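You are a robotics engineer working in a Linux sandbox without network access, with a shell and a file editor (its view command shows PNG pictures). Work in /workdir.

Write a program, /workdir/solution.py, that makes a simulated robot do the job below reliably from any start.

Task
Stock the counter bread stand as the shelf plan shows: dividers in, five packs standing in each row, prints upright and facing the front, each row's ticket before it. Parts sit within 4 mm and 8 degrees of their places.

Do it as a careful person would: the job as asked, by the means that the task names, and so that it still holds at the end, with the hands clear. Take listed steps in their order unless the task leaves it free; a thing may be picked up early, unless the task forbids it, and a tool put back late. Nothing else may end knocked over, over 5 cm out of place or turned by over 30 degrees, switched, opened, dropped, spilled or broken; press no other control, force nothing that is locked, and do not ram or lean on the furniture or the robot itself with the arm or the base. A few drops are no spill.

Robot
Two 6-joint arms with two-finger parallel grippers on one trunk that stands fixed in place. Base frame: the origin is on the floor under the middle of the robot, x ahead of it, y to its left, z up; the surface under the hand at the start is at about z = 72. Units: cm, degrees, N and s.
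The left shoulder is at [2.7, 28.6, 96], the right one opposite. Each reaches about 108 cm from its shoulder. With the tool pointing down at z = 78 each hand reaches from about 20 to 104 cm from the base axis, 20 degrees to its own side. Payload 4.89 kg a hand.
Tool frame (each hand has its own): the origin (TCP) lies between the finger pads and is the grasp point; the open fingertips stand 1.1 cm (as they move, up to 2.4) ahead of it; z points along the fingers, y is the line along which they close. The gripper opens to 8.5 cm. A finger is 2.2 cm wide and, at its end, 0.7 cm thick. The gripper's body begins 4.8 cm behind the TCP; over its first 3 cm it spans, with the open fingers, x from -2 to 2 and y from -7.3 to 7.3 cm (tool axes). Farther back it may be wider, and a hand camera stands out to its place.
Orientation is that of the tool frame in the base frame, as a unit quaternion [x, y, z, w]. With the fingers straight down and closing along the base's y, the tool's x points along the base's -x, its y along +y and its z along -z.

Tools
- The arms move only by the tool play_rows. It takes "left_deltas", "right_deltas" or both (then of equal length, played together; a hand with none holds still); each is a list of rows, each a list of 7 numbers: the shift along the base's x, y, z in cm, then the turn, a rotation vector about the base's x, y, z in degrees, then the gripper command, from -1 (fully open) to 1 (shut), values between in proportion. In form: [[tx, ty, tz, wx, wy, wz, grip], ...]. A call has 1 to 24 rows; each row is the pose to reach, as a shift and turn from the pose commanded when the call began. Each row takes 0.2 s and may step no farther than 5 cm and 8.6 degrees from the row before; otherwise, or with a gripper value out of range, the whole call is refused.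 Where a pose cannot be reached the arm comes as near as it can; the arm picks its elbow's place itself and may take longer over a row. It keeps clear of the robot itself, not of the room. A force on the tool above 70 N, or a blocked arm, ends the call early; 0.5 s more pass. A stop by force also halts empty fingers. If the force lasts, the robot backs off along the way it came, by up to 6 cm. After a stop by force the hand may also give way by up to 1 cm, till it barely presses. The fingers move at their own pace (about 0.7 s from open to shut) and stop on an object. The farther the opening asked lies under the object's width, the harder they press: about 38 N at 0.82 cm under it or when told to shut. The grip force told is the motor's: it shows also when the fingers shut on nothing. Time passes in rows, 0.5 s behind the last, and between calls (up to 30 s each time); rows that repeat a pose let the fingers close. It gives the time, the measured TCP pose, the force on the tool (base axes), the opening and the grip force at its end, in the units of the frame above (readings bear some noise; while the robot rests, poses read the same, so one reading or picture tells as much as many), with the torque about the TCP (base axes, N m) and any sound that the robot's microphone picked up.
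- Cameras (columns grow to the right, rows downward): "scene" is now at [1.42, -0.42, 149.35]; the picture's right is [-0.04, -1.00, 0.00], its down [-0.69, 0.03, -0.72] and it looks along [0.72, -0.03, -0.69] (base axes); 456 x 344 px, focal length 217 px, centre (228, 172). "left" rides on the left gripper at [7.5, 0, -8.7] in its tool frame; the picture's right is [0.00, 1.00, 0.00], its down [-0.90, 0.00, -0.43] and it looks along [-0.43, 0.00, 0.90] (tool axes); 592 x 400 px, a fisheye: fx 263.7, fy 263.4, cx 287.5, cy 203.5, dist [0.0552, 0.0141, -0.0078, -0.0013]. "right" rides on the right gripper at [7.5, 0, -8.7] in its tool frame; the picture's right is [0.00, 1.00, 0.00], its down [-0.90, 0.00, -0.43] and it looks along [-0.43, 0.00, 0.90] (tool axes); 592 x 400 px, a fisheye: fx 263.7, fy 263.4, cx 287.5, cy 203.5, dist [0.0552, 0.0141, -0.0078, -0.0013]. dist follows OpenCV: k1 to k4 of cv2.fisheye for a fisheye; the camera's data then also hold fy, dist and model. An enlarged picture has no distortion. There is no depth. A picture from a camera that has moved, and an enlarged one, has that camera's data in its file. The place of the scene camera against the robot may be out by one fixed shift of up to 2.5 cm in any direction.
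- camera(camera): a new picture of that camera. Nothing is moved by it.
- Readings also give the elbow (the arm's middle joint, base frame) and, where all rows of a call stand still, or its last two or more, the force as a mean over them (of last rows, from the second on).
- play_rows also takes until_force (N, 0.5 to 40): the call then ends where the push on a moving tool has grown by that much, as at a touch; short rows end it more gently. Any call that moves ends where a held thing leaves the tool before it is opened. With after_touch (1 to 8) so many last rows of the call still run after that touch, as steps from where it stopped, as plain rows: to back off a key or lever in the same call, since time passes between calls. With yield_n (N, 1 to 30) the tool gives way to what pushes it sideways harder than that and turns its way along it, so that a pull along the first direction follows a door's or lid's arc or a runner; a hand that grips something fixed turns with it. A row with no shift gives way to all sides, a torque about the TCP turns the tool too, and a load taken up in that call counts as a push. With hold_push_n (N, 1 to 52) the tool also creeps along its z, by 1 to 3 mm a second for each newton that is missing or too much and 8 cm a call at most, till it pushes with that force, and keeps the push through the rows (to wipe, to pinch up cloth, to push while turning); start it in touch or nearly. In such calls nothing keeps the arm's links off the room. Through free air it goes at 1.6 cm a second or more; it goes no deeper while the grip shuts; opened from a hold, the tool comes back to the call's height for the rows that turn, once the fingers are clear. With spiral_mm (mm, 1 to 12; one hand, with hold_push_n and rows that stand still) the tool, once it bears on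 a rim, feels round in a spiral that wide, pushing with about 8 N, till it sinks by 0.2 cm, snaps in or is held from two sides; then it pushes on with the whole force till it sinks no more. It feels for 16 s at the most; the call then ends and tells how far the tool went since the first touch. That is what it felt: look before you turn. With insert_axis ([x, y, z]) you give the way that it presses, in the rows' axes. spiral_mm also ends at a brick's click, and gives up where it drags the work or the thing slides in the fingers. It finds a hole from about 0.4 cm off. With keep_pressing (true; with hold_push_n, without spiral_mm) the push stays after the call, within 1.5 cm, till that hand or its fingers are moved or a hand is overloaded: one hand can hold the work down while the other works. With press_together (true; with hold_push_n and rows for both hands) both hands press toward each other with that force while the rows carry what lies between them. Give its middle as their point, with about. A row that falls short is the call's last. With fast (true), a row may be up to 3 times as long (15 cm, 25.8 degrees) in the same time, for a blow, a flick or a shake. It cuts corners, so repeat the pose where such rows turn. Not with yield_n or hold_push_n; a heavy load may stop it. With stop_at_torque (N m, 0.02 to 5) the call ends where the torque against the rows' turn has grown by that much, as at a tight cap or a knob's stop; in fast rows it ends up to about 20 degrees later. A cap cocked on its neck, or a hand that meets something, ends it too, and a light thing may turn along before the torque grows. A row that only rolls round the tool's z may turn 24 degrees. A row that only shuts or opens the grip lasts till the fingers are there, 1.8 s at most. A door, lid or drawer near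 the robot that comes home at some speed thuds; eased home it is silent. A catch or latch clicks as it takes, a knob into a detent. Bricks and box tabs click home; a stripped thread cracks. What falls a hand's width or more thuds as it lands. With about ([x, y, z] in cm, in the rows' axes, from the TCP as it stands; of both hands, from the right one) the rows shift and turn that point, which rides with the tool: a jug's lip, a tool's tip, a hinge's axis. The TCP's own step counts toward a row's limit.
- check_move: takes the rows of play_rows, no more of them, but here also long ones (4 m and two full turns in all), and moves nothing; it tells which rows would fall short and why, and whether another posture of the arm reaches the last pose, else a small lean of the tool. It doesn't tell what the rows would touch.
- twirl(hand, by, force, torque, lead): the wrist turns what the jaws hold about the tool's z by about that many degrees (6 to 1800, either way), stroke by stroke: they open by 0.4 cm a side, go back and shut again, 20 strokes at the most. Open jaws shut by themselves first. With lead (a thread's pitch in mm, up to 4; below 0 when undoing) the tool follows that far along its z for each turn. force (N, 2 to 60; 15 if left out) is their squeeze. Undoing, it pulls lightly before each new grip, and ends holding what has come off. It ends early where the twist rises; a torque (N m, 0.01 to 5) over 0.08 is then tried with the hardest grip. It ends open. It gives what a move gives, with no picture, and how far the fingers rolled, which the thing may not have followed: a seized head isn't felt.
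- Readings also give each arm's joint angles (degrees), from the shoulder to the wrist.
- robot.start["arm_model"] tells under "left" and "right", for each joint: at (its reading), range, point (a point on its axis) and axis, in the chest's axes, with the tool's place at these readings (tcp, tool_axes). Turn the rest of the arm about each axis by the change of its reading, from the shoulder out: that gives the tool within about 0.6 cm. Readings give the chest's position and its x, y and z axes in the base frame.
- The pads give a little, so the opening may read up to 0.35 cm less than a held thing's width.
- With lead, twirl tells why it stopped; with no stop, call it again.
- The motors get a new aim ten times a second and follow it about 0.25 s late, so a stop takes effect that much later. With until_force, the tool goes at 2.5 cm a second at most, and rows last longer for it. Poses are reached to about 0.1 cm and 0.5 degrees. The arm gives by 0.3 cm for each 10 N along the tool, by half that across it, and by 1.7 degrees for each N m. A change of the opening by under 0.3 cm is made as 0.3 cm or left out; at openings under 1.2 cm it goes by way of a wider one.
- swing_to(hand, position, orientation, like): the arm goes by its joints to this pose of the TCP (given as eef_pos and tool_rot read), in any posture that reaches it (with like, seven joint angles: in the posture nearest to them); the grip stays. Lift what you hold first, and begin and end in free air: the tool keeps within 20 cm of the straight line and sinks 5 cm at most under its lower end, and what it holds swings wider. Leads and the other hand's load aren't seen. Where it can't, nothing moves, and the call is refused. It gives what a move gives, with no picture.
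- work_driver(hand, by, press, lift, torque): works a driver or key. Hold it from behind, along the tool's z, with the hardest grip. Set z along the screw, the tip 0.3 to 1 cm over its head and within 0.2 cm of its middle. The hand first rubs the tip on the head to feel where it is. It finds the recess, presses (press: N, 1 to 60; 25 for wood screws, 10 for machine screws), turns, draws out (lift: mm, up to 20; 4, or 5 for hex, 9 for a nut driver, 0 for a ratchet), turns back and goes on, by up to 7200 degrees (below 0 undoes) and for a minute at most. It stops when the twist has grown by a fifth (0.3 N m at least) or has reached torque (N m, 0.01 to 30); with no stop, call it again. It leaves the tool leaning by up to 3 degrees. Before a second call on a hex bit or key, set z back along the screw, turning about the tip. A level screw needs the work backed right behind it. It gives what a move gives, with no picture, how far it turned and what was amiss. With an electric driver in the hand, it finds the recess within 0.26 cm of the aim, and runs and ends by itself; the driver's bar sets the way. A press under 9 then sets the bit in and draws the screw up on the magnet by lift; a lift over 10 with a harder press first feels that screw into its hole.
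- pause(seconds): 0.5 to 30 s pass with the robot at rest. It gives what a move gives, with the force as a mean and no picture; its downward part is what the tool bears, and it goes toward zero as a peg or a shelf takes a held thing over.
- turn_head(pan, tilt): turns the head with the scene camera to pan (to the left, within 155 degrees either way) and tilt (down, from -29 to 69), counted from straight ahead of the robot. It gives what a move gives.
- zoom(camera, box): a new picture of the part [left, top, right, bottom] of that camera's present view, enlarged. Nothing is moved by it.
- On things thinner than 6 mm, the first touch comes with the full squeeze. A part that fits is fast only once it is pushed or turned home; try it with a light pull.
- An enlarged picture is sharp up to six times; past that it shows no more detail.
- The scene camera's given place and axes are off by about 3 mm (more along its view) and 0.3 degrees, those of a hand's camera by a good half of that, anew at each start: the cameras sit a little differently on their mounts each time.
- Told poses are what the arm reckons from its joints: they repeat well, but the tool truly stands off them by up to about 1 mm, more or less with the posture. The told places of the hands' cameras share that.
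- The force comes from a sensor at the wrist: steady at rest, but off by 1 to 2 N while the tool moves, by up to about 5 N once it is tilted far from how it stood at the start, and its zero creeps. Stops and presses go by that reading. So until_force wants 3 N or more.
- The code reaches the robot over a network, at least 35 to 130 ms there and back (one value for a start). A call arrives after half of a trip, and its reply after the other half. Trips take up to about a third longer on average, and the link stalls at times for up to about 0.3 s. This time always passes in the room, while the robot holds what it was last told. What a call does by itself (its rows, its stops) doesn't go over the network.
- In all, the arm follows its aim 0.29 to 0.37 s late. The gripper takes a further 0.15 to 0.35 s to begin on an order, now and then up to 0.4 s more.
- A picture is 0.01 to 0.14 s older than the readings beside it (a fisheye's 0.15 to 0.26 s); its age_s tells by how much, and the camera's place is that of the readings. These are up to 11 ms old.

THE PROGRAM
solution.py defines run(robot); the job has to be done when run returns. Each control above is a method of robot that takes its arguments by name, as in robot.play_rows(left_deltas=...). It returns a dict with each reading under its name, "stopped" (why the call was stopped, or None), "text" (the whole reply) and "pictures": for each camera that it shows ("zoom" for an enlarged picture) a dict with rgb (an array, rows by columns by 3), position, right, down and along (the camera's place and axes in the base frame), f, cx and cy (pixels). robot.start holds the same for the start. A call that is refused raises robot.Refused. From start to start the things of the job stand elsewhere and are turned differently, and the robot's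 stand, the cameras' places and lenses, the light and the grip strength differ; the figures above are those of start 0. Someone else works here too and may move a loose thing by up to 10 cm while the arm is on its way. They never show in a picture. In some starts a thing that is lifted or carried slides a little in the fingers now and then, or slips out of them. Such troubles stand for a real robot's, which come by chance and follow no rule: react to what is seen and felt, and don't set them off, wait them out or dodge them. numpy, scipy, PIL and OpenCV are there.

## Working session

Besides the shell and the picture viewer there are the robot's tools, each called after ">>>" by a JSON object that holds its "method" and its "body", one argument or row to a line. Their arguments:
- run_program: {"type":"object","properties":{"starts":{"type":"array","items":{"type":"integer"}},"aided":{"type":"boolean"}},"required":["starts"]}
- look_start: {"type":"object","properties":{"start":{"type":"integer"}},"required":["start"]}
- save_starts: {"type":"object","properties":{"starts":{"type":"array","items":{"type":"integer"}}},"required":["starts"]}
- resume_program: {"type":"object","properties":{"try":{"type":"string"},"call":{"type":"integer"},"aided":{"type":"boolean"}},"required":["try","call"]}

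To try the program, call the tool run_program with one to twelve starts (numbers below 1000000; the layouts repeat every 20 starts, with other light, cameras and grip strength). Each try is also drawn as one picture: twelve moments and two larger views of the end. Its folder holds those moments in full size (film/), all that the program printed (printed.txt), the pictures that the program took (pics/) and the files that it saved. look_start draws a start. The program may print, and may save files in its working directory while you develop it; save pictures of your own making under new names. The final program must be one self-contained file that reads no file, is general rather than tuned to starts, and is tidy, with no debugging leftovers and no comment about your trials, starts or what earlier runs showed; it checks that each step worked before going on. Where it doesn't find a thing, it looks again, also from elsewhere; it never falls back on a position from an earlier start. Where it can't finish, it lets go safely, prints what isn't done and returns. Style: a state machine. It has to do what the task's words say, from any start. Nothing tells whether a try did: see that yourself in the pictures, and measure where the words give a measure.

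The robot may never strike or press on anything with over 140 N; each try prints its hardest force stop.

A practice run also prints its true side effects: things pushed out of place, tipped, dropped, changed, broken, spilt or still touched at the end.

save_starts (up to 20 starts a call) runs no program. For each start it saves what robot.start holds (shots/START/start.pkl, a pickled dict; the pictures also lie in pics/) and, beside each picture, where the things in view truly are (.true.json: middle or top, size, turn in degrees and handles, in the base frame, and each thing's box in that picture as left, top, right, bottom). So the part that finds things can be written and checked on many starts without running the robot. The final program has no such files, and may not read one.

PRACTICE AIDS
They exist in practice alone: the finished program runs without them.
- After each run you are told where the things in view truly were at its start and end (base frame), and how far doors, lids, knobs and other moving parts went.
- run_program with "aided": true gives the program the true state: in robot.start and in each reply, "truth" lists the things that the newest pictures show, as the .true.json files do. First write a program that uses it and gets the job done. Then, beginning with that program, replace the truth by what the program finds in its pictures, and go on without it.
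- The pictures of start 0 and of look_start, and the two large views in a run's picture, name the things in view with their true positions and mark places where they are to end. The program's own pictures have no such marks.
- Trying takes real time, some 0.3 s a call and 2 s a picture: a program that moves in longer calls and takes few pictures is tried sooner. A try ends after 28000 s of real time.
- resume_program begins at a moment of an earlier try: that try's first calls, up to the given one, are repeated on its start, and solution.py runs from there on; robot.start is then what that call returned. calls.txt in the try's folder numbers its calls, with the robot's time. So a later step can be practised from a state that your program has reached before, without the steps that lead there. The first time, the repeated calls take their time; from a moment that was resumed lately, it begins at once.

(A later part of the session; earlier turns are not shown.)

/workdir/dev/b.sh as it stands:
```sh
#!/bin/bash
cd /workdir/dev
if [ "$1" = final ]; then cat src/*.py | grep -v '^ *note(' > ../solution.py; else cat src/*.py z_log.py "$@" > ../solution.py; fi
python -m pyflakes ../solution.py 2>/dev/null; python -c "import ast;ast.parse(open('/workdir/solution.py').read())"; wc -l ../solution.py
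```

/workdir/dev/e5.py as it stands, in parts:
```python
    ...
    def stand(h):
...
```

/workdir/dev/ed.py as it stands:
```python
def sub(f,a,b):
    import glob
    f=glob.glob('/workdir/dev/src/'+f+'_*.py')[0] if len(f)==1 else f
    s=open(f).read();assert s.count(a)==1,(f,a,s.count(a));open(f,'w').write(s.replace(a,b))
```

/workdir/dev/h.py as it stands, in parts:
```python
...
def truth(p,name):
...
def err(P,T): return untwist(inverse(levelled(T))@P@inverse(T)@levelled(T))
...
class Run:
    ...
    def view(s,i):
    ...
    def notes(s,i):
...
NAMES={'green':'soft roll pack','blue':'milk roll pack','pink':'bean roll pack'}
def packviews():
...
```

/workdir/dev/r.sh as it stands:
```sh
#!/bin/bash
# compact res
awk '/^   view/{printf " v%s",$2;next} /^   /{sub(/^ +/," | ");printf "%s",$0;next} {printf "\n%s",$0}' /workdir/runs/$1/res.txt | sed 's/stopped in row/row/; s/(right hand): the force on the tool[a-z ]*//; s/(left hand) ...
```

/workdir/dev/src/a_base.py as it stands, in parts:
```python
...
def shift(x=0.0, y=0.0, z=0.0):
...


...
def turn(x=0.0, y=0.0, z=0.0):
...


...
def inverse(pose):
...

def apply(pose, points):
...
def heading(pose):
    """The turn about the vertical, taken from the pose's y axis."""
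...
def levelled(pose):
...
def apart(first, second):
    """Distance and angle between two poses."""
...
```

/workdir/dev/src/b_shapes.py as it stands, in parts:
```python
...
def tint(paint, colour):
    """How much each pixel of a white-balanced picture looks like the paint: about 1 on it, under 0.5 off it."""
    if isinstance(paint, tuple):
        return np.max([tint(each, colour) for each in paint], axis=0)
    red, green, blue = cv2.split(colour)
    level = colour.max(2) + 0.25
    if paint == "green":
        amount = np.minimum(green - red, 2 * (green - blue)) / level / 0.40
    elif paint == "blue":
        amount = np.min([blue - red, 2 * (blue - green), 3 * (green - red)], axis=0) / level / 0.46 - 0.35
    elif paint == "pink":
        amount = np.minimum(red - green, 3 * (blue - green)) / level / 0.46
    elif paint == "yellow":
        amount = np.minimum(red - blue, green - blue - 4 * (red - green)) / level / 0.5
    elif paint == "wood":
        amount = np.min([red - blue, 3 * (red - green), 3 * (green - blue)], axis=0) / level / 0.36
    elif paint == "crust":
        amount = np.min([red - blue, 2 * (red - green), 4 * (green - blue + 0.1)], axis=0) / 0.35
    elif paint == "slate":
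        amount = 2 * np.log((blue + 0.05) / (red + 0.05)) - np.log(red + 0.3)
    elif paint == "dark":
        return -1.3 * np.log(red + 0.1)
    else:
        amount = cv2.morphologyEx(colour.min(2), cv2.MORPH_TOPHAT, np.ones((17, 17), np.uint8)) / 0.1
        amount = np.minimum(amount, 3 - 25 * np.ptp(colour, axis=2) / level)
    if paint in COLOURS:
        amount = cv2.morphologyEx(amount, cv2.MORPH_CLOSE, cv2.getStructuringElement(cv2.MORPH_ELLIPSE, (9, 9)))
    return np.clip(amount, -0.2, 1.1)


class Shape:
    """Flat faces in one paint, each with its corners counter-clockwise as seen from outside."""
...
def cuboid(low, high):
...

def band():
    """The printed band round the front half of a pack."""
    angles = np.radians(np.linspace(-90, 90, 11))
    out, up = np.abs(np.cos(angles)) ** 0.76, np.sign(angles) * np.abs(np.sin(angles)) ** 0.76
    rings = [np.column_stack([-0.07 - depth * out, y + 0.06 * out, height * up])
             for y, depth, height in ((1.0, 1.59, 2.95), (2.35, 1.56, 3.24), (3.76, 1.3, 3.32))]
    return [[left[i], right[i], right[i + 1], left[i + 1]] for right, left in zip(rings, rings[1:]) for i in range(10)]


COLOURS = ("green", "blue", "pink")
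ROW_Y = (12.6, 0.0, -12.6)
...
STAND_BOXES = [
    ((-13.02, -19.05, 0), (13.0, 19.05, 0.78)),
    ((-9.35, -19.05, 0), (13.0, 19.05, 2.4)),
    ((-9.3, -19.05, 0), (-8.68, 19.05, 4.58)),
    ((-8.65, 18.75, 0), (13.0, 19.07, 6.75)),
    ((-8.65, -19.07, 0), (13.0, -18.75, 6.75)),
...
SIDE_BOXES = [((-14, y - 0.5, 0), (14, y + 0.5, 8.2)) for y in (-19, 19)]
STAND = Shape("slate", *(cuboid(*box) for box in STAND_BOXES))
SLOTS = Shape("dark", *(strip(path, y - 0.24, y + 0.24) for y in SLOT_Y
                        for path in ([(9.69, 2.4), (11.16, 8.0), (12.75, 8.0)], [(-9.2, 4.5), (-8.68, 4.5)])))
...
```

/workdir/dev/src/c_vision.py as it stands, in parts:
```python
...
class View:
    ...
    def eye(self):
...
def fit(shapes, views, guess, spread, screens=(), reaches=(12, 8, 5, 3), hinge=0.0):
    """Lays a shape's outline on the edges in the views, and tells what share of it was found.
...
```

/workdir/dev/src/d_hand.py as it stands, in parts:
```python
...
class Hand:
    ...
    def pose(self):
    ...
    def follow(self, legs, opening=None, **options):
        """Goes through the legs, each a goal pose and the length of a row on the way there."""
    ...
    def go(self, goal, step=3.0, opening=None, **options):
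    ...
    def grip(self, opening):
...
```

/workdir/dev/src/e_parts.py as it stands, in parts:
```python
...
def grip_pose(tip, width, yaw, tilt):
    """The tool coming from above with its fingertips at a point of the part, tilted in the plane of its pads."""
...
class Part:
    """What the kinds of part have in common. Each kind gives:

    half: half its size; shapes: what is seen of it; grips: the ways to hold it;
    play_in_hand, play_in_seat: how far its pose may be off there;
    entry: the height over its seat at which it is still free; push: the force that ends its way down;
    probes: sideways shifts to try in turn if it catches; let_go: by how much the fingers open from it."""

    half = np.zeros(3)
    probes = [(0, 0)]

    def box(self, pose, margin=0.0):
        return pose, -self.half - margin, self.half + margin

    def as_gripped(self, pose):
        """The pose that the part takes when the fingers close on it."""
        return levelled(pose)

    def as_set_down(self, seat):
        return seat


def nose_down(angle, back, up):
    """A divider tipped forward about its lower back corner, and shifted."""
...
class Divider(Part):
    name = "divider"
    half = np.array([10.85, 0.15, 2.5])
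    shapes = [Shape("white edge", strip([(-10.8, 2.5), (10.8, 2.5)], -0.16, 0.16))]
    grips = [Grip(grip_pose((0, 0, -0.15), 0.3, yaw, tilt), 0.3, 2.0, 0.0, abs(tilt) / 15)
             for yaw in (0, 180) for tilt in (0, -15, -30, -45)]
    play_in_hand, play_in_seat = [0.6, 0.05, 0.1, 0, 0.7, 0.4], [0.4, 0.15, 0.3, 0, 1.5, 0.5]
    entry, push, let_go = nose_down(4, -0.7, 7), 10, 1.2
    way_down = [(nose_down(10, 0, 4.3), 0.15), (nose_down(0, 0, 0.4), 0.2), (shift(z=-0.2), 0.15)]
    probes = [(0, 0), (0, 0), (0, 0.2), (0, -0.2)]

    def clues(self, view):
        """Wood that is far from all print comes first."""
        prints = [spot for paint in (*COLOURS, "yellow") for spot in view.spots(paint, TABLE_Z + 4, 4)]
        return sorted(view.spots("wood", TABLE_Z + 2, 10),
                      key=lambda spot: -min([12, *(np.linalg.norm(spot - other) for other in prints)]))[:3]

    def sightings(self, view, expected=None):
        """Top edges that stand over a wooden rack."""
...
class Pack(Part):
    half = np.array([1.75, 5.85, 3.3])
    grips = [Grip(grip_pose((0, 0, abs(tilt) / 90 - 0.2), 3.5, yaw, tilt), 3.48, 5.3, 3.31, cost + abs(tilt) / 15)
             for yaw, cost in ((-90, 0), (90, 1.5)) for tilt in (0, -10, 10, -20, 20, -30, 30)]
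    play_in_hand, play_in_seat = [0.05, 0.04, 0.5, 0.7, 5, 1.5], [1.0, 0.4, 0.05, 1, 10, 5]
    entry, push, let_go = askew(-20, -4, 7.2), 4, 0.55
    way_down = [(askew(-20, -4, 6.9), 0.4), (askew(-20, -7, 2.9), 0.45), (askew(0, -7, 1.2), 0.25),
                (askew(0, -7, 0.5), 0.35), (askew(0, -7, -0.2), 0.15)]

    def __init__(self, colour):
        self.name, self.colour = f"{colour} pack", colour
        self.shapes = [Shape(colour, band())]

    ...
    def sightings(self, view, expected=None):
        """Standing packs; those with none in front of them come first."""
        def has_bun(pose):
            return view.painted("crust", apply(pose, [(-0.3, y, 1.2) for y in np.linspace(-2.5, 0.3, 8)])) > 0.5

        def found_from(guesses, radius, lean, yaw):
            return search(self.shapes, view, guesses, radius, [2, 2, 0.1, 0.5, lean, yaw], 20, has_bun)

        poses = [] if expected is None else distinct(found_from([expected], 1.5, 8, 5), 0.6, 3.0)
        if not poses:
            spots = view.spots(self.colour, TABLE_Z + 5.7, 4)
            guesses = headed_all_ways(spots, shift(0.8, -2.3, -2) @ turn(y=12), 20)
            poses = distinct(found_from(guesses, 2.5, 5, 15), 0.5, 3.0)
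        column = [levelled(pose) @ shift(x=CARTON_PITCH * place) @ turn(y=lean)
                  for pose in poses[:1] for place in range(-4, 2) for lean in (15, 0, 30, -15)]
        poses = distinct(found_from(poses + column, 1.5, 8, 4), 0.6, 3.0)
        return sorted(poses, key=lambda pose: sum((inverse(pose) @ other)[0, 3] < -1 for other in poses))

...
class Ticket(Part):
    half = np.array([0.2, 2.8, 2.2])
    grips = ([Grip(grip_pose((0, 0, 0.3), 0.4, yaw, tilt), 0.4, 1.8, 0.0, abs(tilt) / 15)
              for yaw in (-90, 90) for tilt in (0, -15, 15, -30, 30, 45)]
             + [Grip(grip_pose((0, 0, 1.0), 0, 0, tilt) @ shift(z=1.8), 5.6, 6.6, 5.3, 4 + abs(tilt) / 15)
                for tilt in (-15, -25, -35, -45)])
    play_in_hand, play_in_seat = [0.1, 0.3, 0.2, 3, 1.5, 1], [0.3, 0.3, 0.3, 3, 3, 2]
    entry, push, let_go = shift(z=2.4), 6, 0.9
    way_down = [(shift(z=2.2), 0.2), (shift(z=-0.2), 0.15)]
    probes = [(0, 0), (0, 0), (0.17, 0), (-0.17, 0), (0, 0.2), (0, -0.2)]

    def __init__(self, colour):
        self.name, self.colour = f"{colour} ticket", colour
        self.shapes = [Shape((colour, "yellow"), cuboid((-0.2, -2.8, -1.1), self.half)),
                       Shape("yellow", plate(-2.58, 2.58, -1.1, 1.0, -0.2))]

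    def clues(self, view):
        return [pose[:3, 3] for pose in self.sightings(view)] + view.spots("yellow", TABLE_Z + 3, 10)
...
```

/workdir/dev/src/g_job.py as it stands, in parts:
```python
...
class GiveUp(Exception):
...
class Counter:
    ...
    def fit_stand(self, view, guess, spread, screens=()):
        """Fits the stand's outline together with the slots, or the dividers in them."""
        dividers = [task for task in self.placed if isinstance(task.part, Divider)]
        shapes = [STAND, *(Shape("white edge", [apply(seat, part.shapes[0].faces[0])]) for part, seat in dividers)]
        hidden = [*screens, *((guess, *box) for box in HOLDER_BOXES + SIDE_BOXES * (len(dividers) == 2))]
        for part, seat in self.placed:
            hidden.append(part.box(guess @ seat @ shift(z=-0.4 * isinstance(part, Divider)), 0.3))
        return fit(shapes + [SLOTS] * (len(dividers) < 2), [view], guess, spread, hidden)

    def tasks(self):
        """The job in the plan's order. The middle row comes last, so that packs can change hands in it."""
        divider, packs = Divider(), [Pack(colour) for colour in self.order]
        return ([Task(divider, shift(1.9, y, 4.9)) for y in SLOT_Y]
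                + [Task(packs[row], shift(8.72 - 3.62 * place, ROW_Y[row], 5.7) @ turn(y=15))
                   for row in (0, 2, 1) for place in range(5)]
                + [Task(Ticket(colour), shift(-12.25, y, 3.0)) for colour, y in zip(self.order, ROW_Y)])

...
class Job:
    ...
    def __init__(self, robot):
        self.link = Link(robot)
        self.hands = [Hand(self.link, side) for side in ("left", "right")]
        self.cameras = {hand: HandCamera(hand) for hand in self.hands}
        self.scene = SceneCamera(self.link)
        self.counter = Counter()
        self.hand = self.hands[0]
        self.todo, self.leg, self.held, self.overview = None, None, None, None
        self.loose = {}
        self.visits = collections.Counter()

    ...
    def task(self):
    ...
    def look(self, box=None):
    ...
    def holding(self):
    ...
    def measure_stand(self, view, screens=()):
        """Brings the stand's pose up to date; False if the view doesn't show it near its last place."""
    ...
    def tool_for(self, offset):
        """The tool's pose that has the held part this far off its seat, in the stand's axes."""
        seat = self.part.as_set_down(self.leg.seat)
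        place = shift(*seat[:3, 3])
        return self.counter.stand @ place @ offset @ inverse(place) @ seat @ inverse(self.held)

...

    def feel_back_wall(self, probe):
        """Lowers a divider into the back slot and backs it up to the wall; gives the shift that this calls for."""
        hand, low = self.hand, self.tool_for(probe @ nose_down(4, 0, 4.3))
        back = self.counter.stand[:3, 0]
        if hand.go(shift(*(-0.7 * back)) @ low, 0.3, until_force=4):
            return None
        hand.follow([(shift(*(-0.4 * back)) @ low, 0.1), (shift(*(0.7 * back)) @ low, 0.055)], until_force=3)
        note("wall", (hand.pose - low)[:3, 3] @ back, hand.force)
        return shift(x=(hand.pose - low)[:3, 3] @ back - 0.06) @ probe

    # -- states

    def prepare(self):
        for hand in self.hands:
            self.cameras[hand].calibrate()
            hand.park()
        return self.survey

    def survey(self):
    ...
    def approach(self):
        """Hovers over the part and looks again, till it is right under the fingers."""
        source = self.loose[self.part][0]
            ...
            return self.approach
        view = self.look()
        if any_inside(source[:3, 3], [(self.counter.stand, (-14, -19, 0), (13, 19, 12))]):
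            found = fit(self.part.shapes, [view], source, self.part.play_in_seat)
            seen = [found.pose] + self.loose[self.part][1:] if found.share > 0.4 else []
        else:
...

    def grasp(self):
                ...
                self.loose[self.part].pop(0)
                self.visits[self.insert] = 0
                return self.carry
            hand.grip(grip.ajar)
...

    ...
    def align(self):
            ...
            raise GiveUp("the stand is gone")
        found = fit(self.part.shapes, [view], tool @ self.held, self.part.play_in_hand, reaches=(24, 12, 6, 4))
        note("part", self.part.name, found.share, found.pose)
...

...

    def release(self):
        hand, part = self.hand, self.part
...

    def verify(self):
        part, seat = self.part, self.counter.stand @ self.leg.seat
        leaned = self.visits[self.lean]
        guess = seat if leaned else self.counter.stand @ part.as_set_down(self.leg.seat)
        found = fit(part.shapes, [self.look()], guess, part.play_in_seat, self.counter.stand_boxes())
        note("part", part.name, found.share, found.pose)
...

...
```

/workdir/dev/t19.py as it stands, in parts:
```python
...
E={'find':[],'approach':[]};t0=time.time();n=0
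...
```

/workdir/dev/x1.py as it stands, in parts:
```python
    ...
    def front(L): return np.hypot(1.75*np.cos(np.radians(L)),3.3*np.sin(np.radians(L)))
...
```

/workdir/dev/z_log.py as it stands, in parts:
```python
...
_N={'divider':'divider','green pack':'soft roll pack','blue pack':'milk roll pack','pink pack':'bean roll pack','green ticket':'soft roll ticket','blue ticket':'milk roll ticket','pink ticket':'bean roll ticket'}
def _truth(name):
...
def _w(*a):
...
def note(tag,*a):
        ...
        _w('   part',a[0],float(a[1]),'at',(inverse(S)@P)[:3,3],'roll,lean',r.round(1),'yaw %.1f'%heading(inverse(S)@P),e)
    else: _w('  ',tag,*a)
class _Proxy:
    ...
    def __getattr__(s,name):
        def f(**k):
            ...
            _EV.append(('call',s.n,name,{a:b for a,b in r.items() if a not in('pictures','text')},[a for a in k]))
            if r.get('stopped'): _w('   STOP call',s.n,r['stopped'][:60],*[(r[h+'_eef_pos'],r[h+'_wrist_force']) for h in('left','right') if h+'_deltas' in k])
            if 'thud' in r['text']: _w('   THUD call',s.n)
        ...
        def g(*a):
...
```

View /tmp/m.png

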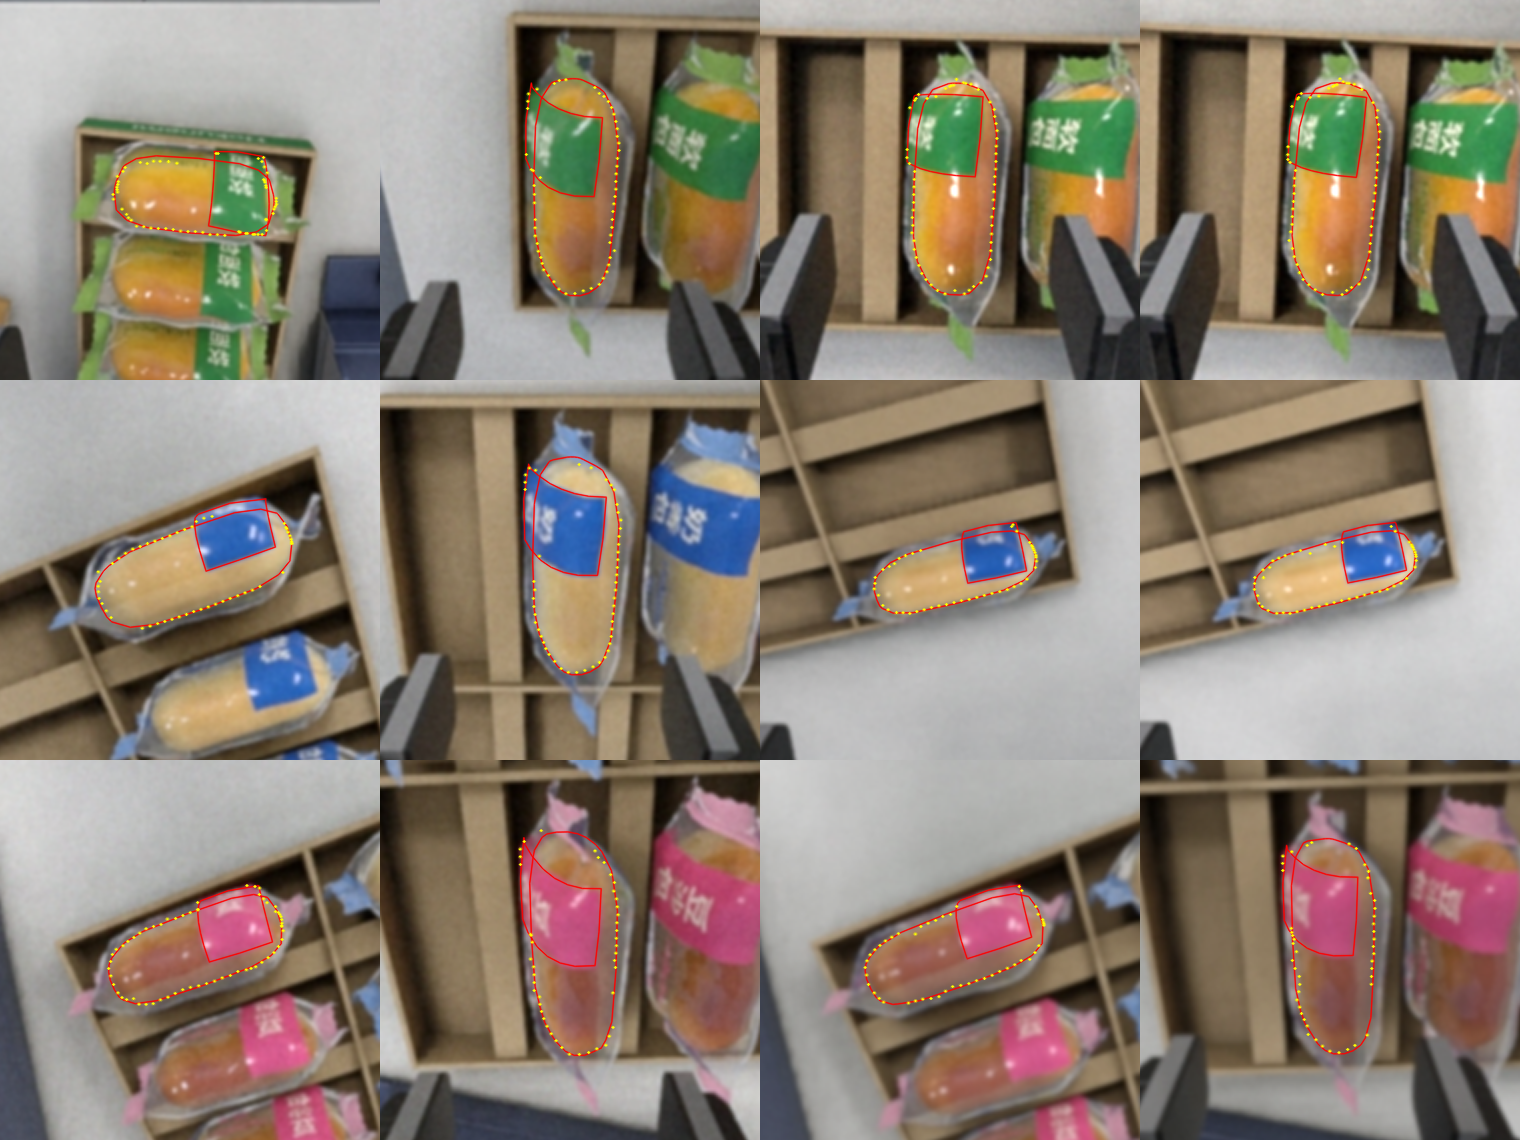

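```bash
cd /workdir/dev; cat > /tmp/e.py <<'E'
from ed import sub
import re
s=open('src/b_shapes.py').read();a=s.index('def band():');b=s.index('COLOURS = ')
sub('b',s[a:b],'''def hull(rings, angles):
    """Faces between oval rings (y, depth, height) that lie round the y axis; angle 0 is at the front."""
    out, up = (np.sign(wave) * np.abs(wave.round(6)) ** 0.77
               for wave in (np.cos(np.radians(angles)), np.sin(np.radians(angles))))
    loops = [np.column_stack([-0.06 - depth * out, y + 0.06 * out, height * up]) for y, depth, height in rings]
    return [[left[i], right[i], right[i + 1], left[i + 1]]
            for right, left in zip(loops, loops[1:]) for i in range(len(angles) - 1)]


BAND = hull([(1.0, 1.6, 2.95), (2.35, 1.57, 3.24), (3.76, 1.31, 3.32)], np.linspace(-90, 90, 11))
BUN = hull([(y, 1.36 * size, 2.8 * size) for y, size in zip(
    (-4.0, -3.75, -3.15, -2.1, 0.1, 2.35, 3.4, 4.0, 4.25), (0.02, 0.6, 0.82, 0.96, 1, 0.96, 0.82, 0.6, 0.02))],
    np.linspace(0, 360, 17))
''')
sub('e','''[Shape(colour, band())]''','''[Shape(colour, BAND), Shape((colour, "crust"), BAND, BUN)]''')
E
PYTHONPATH=. python /tmp/e.py; python t19.py
cat > t17.py <<'E'
exec(open('/workdir/dev/h.py').read())
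obs={'align':[],'verify':[]}
for r in ('015_start12','015_start1','015_start8'):
    R=Run(r)
    for i,e in enumerate(R.v):
        n=[x for x in R.notes(i) if x[0]=='part']
        if e[8] in obs and n and 'pack' in n[0][1][0]:
            v=R.view(i);D=Pack(n[0][1][0].split()[0]);T=min(truth(v.truth,'pack'),key=lambda t:apart(t,n[0][1][2])[0]);G=min((v.tool@inverse(g.pose) for g in D.grips),key=lambda G:apart(G,T)[1])
            if e[8]=='verify': G=levelled(T)@shift(.15,-.1)@turn(z=-2)@turn(y=15*(T[2,2]<.99))
            if apart(n[0][1][2],T)[0]<1.5: obs[e[8]].append((v,D,G,T))
for k,h,sp,re in (('align',.8,[0.03, 0.04, 0.5, 0.4, 12, .5],(24,12,6,4)),('align',.8,[0.03, 0.15, 0.5, 2, 12, .5],(24,12,6,4)),('verify',0,[1.0, 0.4, 0.05, 1, 10, 5],(12,8,5,3))):
  for n in (1,2):
    F=[(fit(D.shapes[:n],[v],G,sp,[(v.stand,*b) for b in STAND_BOXES],reaches=re,hinge=h),T) for v,D,G,T in obs[k]];E=np.array([err(f.pose,T) for f,T in F]);print(k,n,E.mean(0),E.std(0),abs(E[:,4]).max(),np.percentile([f.share for f,T in F],[0,50]))
E
python t17.py
```

```text
('015_start12', 11, 'find') green True 2 5 [  0.32  -0.2   -0.04   1.07 -10.82  -1.25]
('015_start1', 11, 'find') green True 4 5 [ 0.34 -0.11 -0.03  0.18 -8.12 -0.15]
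('015_start1', 24, 'approach') green True 3 3 [ 0.31 -0.04 -0.01 -0.19 -4.9  -3.02]
('015_start1', 24, 'approach') green False 2 3 [ 0.27 -0.04 -0.09  0.06 -4.93 -3.42]
('015_start1', 26, 'approach') green False 2 3 [ 0.27 -0.03 -0.1   0.07 -4.93 -3.28]
('015_start1', 35, 'approach') green True 2 2 [ 0.14 -0.01 -0.04  0.53 -3.08  3.59]
('015_start1', 35, 'approach') green False 2 2 [ 0.22 -0.02 -0.16  0.45 -2.77  3.77]
('015_start1', 69, 'approach') pink True 1 1 [-0.45 -0.1   0.08  0.03  2.77 -1.78]
('015_start1', 69, 'approach') pink False 1 1 [-0.45 -0.16 -0.03  0.    2.82 -1.81]
('015_start8', 56, 'approach') blue True 1 5 [ 5.32  0.06 -0.03 -0.07 -3.07 -0.9 ]
('015_start8', 56, 'approach') blue False 1 5 [ 5.32  0.06 -0.03 -0.07 -3.07 -0.9 ]
('015_start8', 58, 'approach') blue True 0 5 [99. 99. 99. 99. 99. 99.]
('015_start8', 58, 'approach') blue False 0 5 [99. 99. 99. 99. 99. 99.]
find 10 [ 0.09 -0.06 -0.02 -0.09 -1.74 -0.57] [0.05 0.04 0.02 0.45 1.81 0.92]
approach 121 [ 0.01 -0.01 -0.04  0.01  0.21 -0.16] [0.1  0.07 0.07 0.13 1.4  0.84]
0.5384005920754539
align 1 [ 0.02  0.03 -0.17 -0.02 -0.62 -1.85] [0.05 0.09 0.12 0.18 1.07 0.7 ] 2.331264769528617 [0.45 0.71]
align 2 [ 0.03  0.02 -0.15 -0.05 -0.43 -1.72] [0.04 0.08 0.09 0.19 0.63 0.63] 1.7927004572686371 [0.31 0.58]
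align 1 [ 0.02  0.03 -0.17 -0.07 -0.63 -1.86] [0.05 0.09 0.12 0.56 1.07 0.72] 2.325651488772512 [0.47 0.72]
align 2 [ 0.03 -0.02 -0.18 -0.4  -0.44 -1.7 ] [0.04 0.07 0.1  0.69 0.61 0.63] 1.9517758638316849 [0.33 0.59]
verify 1 [-0.   -0.   -0.    0.06 -0.15 -0.75] [0.07 0.05 0.   0.12 0.74 0.48] 4.444674873723151 [0.65 0.79]
verify 2 [ 0.04  0.   -0.    0.07 -0.21 -0.15] [0.06 0.05 0.   0.2  0.64 0.46] 1.5551987467141688 [0.53 0.72]
```

```bash
cd /workdir/dev; cat > t21.py <<'E'
exec(open('/workdir/dev/h.py').read())
V=list(packviews());_t=tint
for name,fn in (('abs.35',lambda m,l:m/.35),('abs.25',lambda m,l:m/.25),('rel.3',lambda m,l:m/l/.3),('rel.22',lambda m,l:m/l/.22),('rel.2-.2',lambda m,l:m/l/.2-.2),('rel.18-.4',lambda m,l:m/l/.18-.4)):
    def tint(p,c):
        if p!='crust': return _t(p,c)
        red,green,blue=cv2.split(c);return np.clip(fn(np.min([red - blue, 2 * (red - green), 4 * (green - blue + 0.1)], axis=0),c.max(2)+.25),-.2,1.1)
    o={c:[] for c in NAMES};E=[]
    for tag,v,c,T in V:
        v.tints={};v.masks={};T=sorted(T,key=lambda t:t[:3,3]@T[0][:3,0]);f=fit(Pack(c).shapes,[v],T[0],[2,2,.1,.5,8,4]);o[c].append(f.share)
        if c!='pink': E.append(err(f.pose,T[0]))
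    print(name,*[np.percentile(o[c],[0,10,50]) for c in o],np.mean(E,0)[[0,4,5]],np.std(E,0)[[0,4,5]])
E
python t21.py
```

```text
abs.35 [0.62 0.67 0.75] [0.49 0.6  0.66] [0.64 0.64 0.7 ] [ 0.06 -0.95 -0.08] [0.09 1.87 0.94]
abs.25 [0.65 0.68 0.72] [0.58 0.66 0.69] [0.62 0.64 0.72] [ 0.06 -0.9  -0.12] [0.07 1.44 0.93]
rel.3 [0.61 0.65 0.72] [0.46 0.6  0.65] [0.62 0.64 0.68] [ 0.05 -0.81 -0.04] [0.07 1.31 0.92]
rel.22 [0.57 0.66 0.71] [0.62 0.64 0.69] [0.64 0.64 0.68] [ 0.06 -0.83 -0.13] [0.07 1.21 1.  ]
rel.2-.2 [0.6  0.67 0.71] [0.58 0.61 0.67] [0.65 0.66 0.69] [ 0.06 -0.82 -0.06] [0.07 1.35 0.95]
rel.18-.4 [0.59 0.65 0.72] [0.55 0.6  0.64] [0.65 0.67 0.69] [ 0.06 -0.79 -0.05] [0.08 1.6  0.92]
```

```bash
cd /workdir/dev; cat > /tmp/e.py <<'E'
from ed import sub
sub('b','''4 * (green - blue + 0.1)], axis=0) / 0.35''','''4 * (green - blue + 0.1)], axis=0) / level / 0.22''')
s=open('src/e_parts.py').read();open('src/e_parts.py','w').write(s.replace('0.6, 3.0)','0.5, 3.0)').replace('15), 0.5, 3.0)','15), 0.42, 3.0)'))
E
PYTHONPATH=. python /tmp/e.py; python t19.py; python t17.py
```

```text
('015_start12', 11, 'find') green True 5 5 [-0.06 -0.32  0.   -0.16 -3.41 -2.66]
('015_start1', 11, 'find') green True 4 5 [ 0.22 -0.08 -0.02  0.19 -2.11  3.31]
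('015_start1', 24, 'approach') green True 3 3 [ 0.27 -0.03  0.02  0.08 -3.65 -3.14]
('015_start1', 24, 'approach') green False 2 3 [ 0.22 -0.04 -0.1  -0.08 -4.04 -3.29]
('015_start1', 26, 'approach') green False 2 3 [ 0.22 -0.03 -0.1   0.   -3.93 -3.34]
('015_start1', 33, 'approach') green True 2 2 [ 0.17 -0.06  0.    0.29 -6.65  2.65]
('015_start1', 33, 'approach') green False 2 2 [ 0.18 -0.06 -0.12  0.39 -3.91  3.24]
('015_start1', 35, 'approach') green False 2 2 [ 0.21 -0.03 -0.13  0.43 -3.44  3.19]
('015_start1', 69, 'approach') pink True 1 1 [-0.44 -0.1   0.1  -0.05  2.86 -1.45]
('015_start1', 69, 'approach') pink False 1 1 [-0.44 -0.18 -0.01 -0.05  3.64 -1.31]
find 10 [ 0.1  -0.06 -0.01 -0.08 -1.67 -0.6 ] [0.05 0.04 0.01 0.53 1.67 0.99]
approach 124 [ 0.02 -0.02 -0.04 -0.01  0.02 -0.24] [0.09 0.06 0.08 0.18 1.56 0.84]
0.5237522969643275
align 1 [ 0.02  0.03 -0.17 -0.02 -0.62 -1.85] [0.05 0.09 0.12 0.18 1.07 0.7 ] 2.331264769528617 [0.45 0.71]
align 2 [ 0.03  0.02 -0.15 -0.05 -0.44 -1.69] [0.04 0.08 0.09 0.21 0.6  0.61] 2.028121665848066 [0.38 0.59]
align 1 [ 0.02  0.03 -0.17 -0.07 -0.63 -1.86] [0.05 0.09 0.12 0.56 1.07 0.72] 2.325651488772512 [0.47 0.72]
align 2 [ 0.03 -0.03 -0.18 -0.46 -0.41 -1.67] [0.04 0.07 0.11 0.76 0.61 0.61] 2.0175442537930532 [0.41 0.6 ]
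verify 1 [-0.   -0.   -0.    0.06 -0.15 -0.75] [0.07 0.05 0.   0.12 0.74 0.48] 4.444674873723151 [0.65 0.79]
verify 2 [ 0.05 -0.   -0.    0.04 -0.32 -0.16] [0.07 0.05 0.   0.18 0.85 0.5 ] 3.089373149223465 [0.59 0.74]
```

```bash
cd /workdir/dev; ./r.sh 015_start1 | grep -E "^(approach|grasp) green pack (3|4) " | cut -c1-250
```

```text
approach green pack 3 call 81 t 171.2 | leg right [ 0. 0. -90.] [-6.5 0. 5.7] v16 | part green pack 1.0 at [-16.74 -32.12 3.7 ] roll,lean [ 0.3 15.8] yaw -5.1 err [-0.01 -0.01 -0. ] dyaw -1.0 truetilt 74
grasp green pack 3 call 84 t 180.8
approach green pack 3 call 96 t 207.8 | leg left [ 0. 0. -90.] [ 5.1 12.6 5.7] v19 | part green pack 1.0 at [-6.6 -0.05 5.7 ] roll,lean [ 0.1 -1.1] yaw 0.6 err [0.12 0.02 0. ] dyaw -0.4 truetilt 91
grasp green pack 3 call 99 t 217.5 | STOP call 102 row 1 (left hand): the held thing left the tool; ([77.31, -3.04, 79.77], [-0.6, -0.3, 1.5])
approach green pack 4 call 118 t 257.4 | leg right [ 15.69 15.69 -89. ] [ 1.48 12.6 5.7 ] v23 | part green pack 1.0 at [ -0.53 -28.46 3.69] roll,lean [-0.1 14.1] yaw 170.8 
approach green pack 4 call 121 t 267.0 | leg right [ 15.69 15.69 -89. ] [ 1.48 12.6 5.7 ] v24 | part green pack 1.0 at [-11.46 -32.58 3.7 ] roll,lean [-0. 15.] yaw -2.5 err [ 0.3 -0.11 -0. ] dyaw 1.7 truetilt 74
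approach green pack 4 call 124 t 275.1 | leg right [ 15.69 15.69 -89. ] [ 1.48 12.6 5.7 ] v25 | part green pack 1.0 at [ -0.53 -28.44 3.69] roll,lean [-0.1 14.5] yaw 171.8 
approach green pack 4 call 127 t 282.9 | leg right [ 15.69 15.69 -89. ] [ 1.48 12.6 5.7 ] v26 | part green pack 1.0 at [-11.37 -32.56 3.7 ] roll,lean [-0. 14.8] yaw -0.6 err [ 0.39 -0.1 -0. ] dyaw 3.5 truetilt 74
approach green pack 4 call 130 t 290.8 | leg right [ 15.69 15.69 -89. ] [ 1.48 12.6 5.7 ] v27 | part green pack 1.0 at [-11.71 -32.59 3.68] roll,lean [-0.4 16.6] yaw -3.1 err [ 0.06 -0.12 -0.02] dyaw 1.0 truetilt 74
grasp green pack 4 call 133 t 298.7
```

```bash
cd /workdir/dev; cat > /tmp/e.py <<'E'
from ed import sub
def between(f,a,b,new):
    import glob
    s=open(glob.glob('src/'+f+'_*.py')[0]).read();i=s.index(a);j=s.index(b,i);sub(f,s[i:j],new)
# parts
sub('e','''    half = np.zeros(3)
    probes = [(0, 0)]
''','''    half = np.zeros(3)
    probes = [(0, 0)]

    def fit_in_hand(self, view, guess):
        return fit(self.shapes, [view], guess, self.play_in_hand, reaches=(24, 12, 6, 4), hinge=0.8)
''')
sub('e','''grip_pose((0, 0, -0.15), 0.3, yaw, tilt)''','''grip_pose((0, 0, abs(tilt) / 75 - 0.7), 0.3, yaw, tilt)''')
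sub('e','''[0.6, 0.05, 0.1, 0, 0.7, 0.4], [0.4, 0.15, 0.3, 0, 1.5, 0.5]
    entry, push, let_go = nose_down(4, -0.7, 7), 10, 1.2''','''[0, 0.05, 0, 0, 0, 0.4], [0.2, 0.3, 0.1, 0, 0.5, 1]
    entry, push, let_go = nose_down(-4.2, -1, 9), 10, 1.2
    perch = nose_down(-4.2, -1, 0)''')
sub('e','''(shift(z=-0.2), 0.15)]
    probes = [(0, 0), (0, 0), (0, 0.2), (0, -0.2)]''','''(shift(z=-0.3), 0.15)]
    probes = [(0, 0), (0, 0), (0, 0.2), (0, -0.2)]''')
sub('e','[0.05, 0.04, 0.5, 0.7, 5, 1.5]','[0.03, 0.06, 0.5, 0.8, 12, 0.5]')
sub('e','''[0.1, 0.3, 0.2, 3, 1.5, 1], [0.3, 0.3, 0.3, 3, 3, 2]
    entry, push, let_go = shift(z=2.4), 6, 0.9
    way_down = [(shift(z=2.2), 0.2), (shift(z=-0.2), 0.15)]
    probes = [(0, 0), (0, 0), (0.17, 0), (-0.17, 0), (0, 0.2), (0, -0.2)]''','''[0.05, 0.25, 1, 1, 1, 1], [0.3, 0.3, 0.3, 2, 6, 2]
    entry, push, let_go = shift(z=2.8), 6, 0.9
    way_down = [(shift(z=2.0), 0.2), (shift(z=-0.4), 0.15)]
    probes = [(0, 0), (0, 0.2), (0, -0.2), (0.17, 0), (-0.17, 0)]''')
sub('e','''    def clues(self, view):
        return [pose[:3, 3] for pose in self.sightings(view)]''','''    def fit_in_hand(self, view, guess):
        """In the hand no holder hides its foot."""
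        whole = Shape((self.colour, "yellow"), cuboid(-self.half, self.half))
        return fit([whole], [view], guess, self.play_in_hand, reaches=(24, 12, 6, 4), hinge=1.2)

    def clues(self, view):
        return [pose[:3, 3] for pose in self.sightings(view)]''')
# counter
between('g','''        shapes = [STAND, *(Shape("white edge"''','''        return fit(shapes + [SLOTS]''','''        shapes = [STAND, *(Shape("white edge", [apply(seat, part.shapes[0].faces[0])]) for part, seat in dividers)]
        hidden = [*screens, *((guess, *box) for box in SIDE_BOXES * (len(dividers) == 2)),
                  *(task.part.box(guess @ task.seat, (0.3, 0, 0)) for task in self.placed[2:])]
''')
sub('g','shift(8.72 - 3.62 * place','shift(8.68 - 3.63 * place')
between('g','''    def feel_back_wall(self, probe):''','''    # -- states''','''    def height_over(self, offset):
        return (self.hand.pose - self.tool_for(offset))[2, 3]

''')
sub('g','''        return self.counter.stand @ place @ offset @ inverse(place)''','''        return self.counter.stand @ place @ self.probe @ offset @ inverse(place)''')
sub('g','''        self.loose = {}
''','''        self.probe, self.standing = np.eye(4), None
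        self.loose = {}
''')
sub('g','''                self.visits[self.insert] = 0
''','''                self.visits[self.back_out] = 0
''')
between('g','''        found = fit(self.part.shapes, [view], tool @ self.held''','''    def release(self):''','''        found = self.part.fit_in_hand(view, tool @ self.held)
        note("part", self.part.name, found.share, found.pose)
        if found.share > 0.3:
            self.held = inverse(tool) @ found.pose
        return self.enter

    def enter(self):
        """Brings the part to just over its seat."""
        hand, part = self.hand, self.part
        self.probe = shift(*part.probes[self.visits[self.back_out] % len(part.probes)])
        entry = self.tool_for(part.entry)
        if hand.follow([(shift(z=max(self.height_over(part.entry), 0)) @ entry, 2), (entry, 1.5)]):
            return self.back_out
        return self.perch if isinstance(part, Divider) else self.insert

    def perch(self):
        """Stands a divider in its slots with its nose on the front wall, and grips it anew if it has slid."""
        hand, perch = self.hand, self.part.perch
        hand.follow([(self.tool_for(shift(z=up) @ perch), step) for up, step in ((1, 0.4), (-0.3, 0.15))],
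                    until_force=5)
        sag = self.height_over(perch)
        note("sag", sag, hand.force)
        if sag > 4:
            return self.back_out
        if sag > 0.25 or not self.holding():
            hand.grip(self.leg.grip.ajar)
            hand.go(self.tool_for(perch), 0.4, until_force=5)
            hand.grip(self.leg.grip.ask)
        return self.feel_wall

    def feel_wall(self):
        """Lifts the divider a little and backs it up to the stand's back wall."""
        hand, back = self.hand, self.counter.stand[:3, 0]
        if hand.go(self.tool_for(nose_down(4, -0.7, 4.3)), 0.7):
            return self.back_out
        hand.follow([(self.tool_for(nose_down(4, x, 4.3)), step) for x, step in ((-0.4, 0.1), (0.7, 0.055))],
                    until_force=3)
        felt = (hand.pose - self.tool_for(nose_down(4, 0, 4.3)))[:3, 3] @ back
        note("wall", felt, hand.force)
        self.probe = shift(x=felt - 0.06) @ self.probe
        return self.insert if self.holding() else self.lost

    def insert(self):
        part = self.part
        self.hand.follow([(self.tool_for(pose), step) for pose, step in part.way_down], until_force=part.push)
        note("in", (self.hand.pose - self.tool_for(np.eye(4)))[:3, 3], self.hand.force)
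        return self.release if self.holding() and self.height_over(np.eye(4)) < 0.6 else self.back_out

    def back_out(self):
        """The part has caught on something: it is lifted, and brought up again."""
        if not self.holding():
            return self.lost
        if self.visits[self.back_out] >= self.TRIES:
            raise GiveUp(f"the {self.part.name} does not go in")
        self.hand.go(shift(z=max(1 - self.height_over(self.part.entry), 0)) @ self.hand.pose, 1)
        return self.carry

''')
sub('g','''        part, seat = self.part, self.counter.stand @ self.leg.seat
''','''        view = self.look()
        self.measure_stand(view, [self.part.box(self.counter.stand @ self.leg.seat, (1, 0, 0))])
        part, seat = self.part, self.counter.stand @ self.leg.seat
''')
sub('g','''fit(part.shapes, [self.look()], guess''','''fit(part.shapes, [view], guess''')
sub('z_log.py','''    else: _w('  ',tag,*a)''','''    elif tag in('in','sag'): _w('  ',tag,*a,_near())
    else: _w('  ',tag,*a)
def _near():
    J=_J[0];T=sorted(_truth(_N[J.part.name]),key=lambda t:apart(t[0],J.hand.pose)[0]);S=_truth('stand')
    if not T or not S: return ''
    S=shift(*S[0][0][:3,3])@turn(z=heading(J.counter.stand));P,t=T[0]
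    return 'TRUE %s y%d t%d h%s'%((inverse(S)@P)[:3,3],heading(inverse(S)@P),t['tilt'],t['foot_top_z'])''')
sub('z_log.py','''if h+'_deltas' in k])''','''if h+'_deltas' in k],_near() if 'left the tool' in r['stopped'] else '')''')
E
PYTHONPATH=. python /tmp/e.py; cat >> ed.py <<'E'
def between(f,a,b,new):
    import glob
    s=open(glob.glob('/workdir/dev/src/'+f+'_*.py')[0]).read();i=s.index(a);j=s.index(b,i);sub(f,s[i:j],new)
E
./b.sh
```

```text
1355 ../solution.py
```

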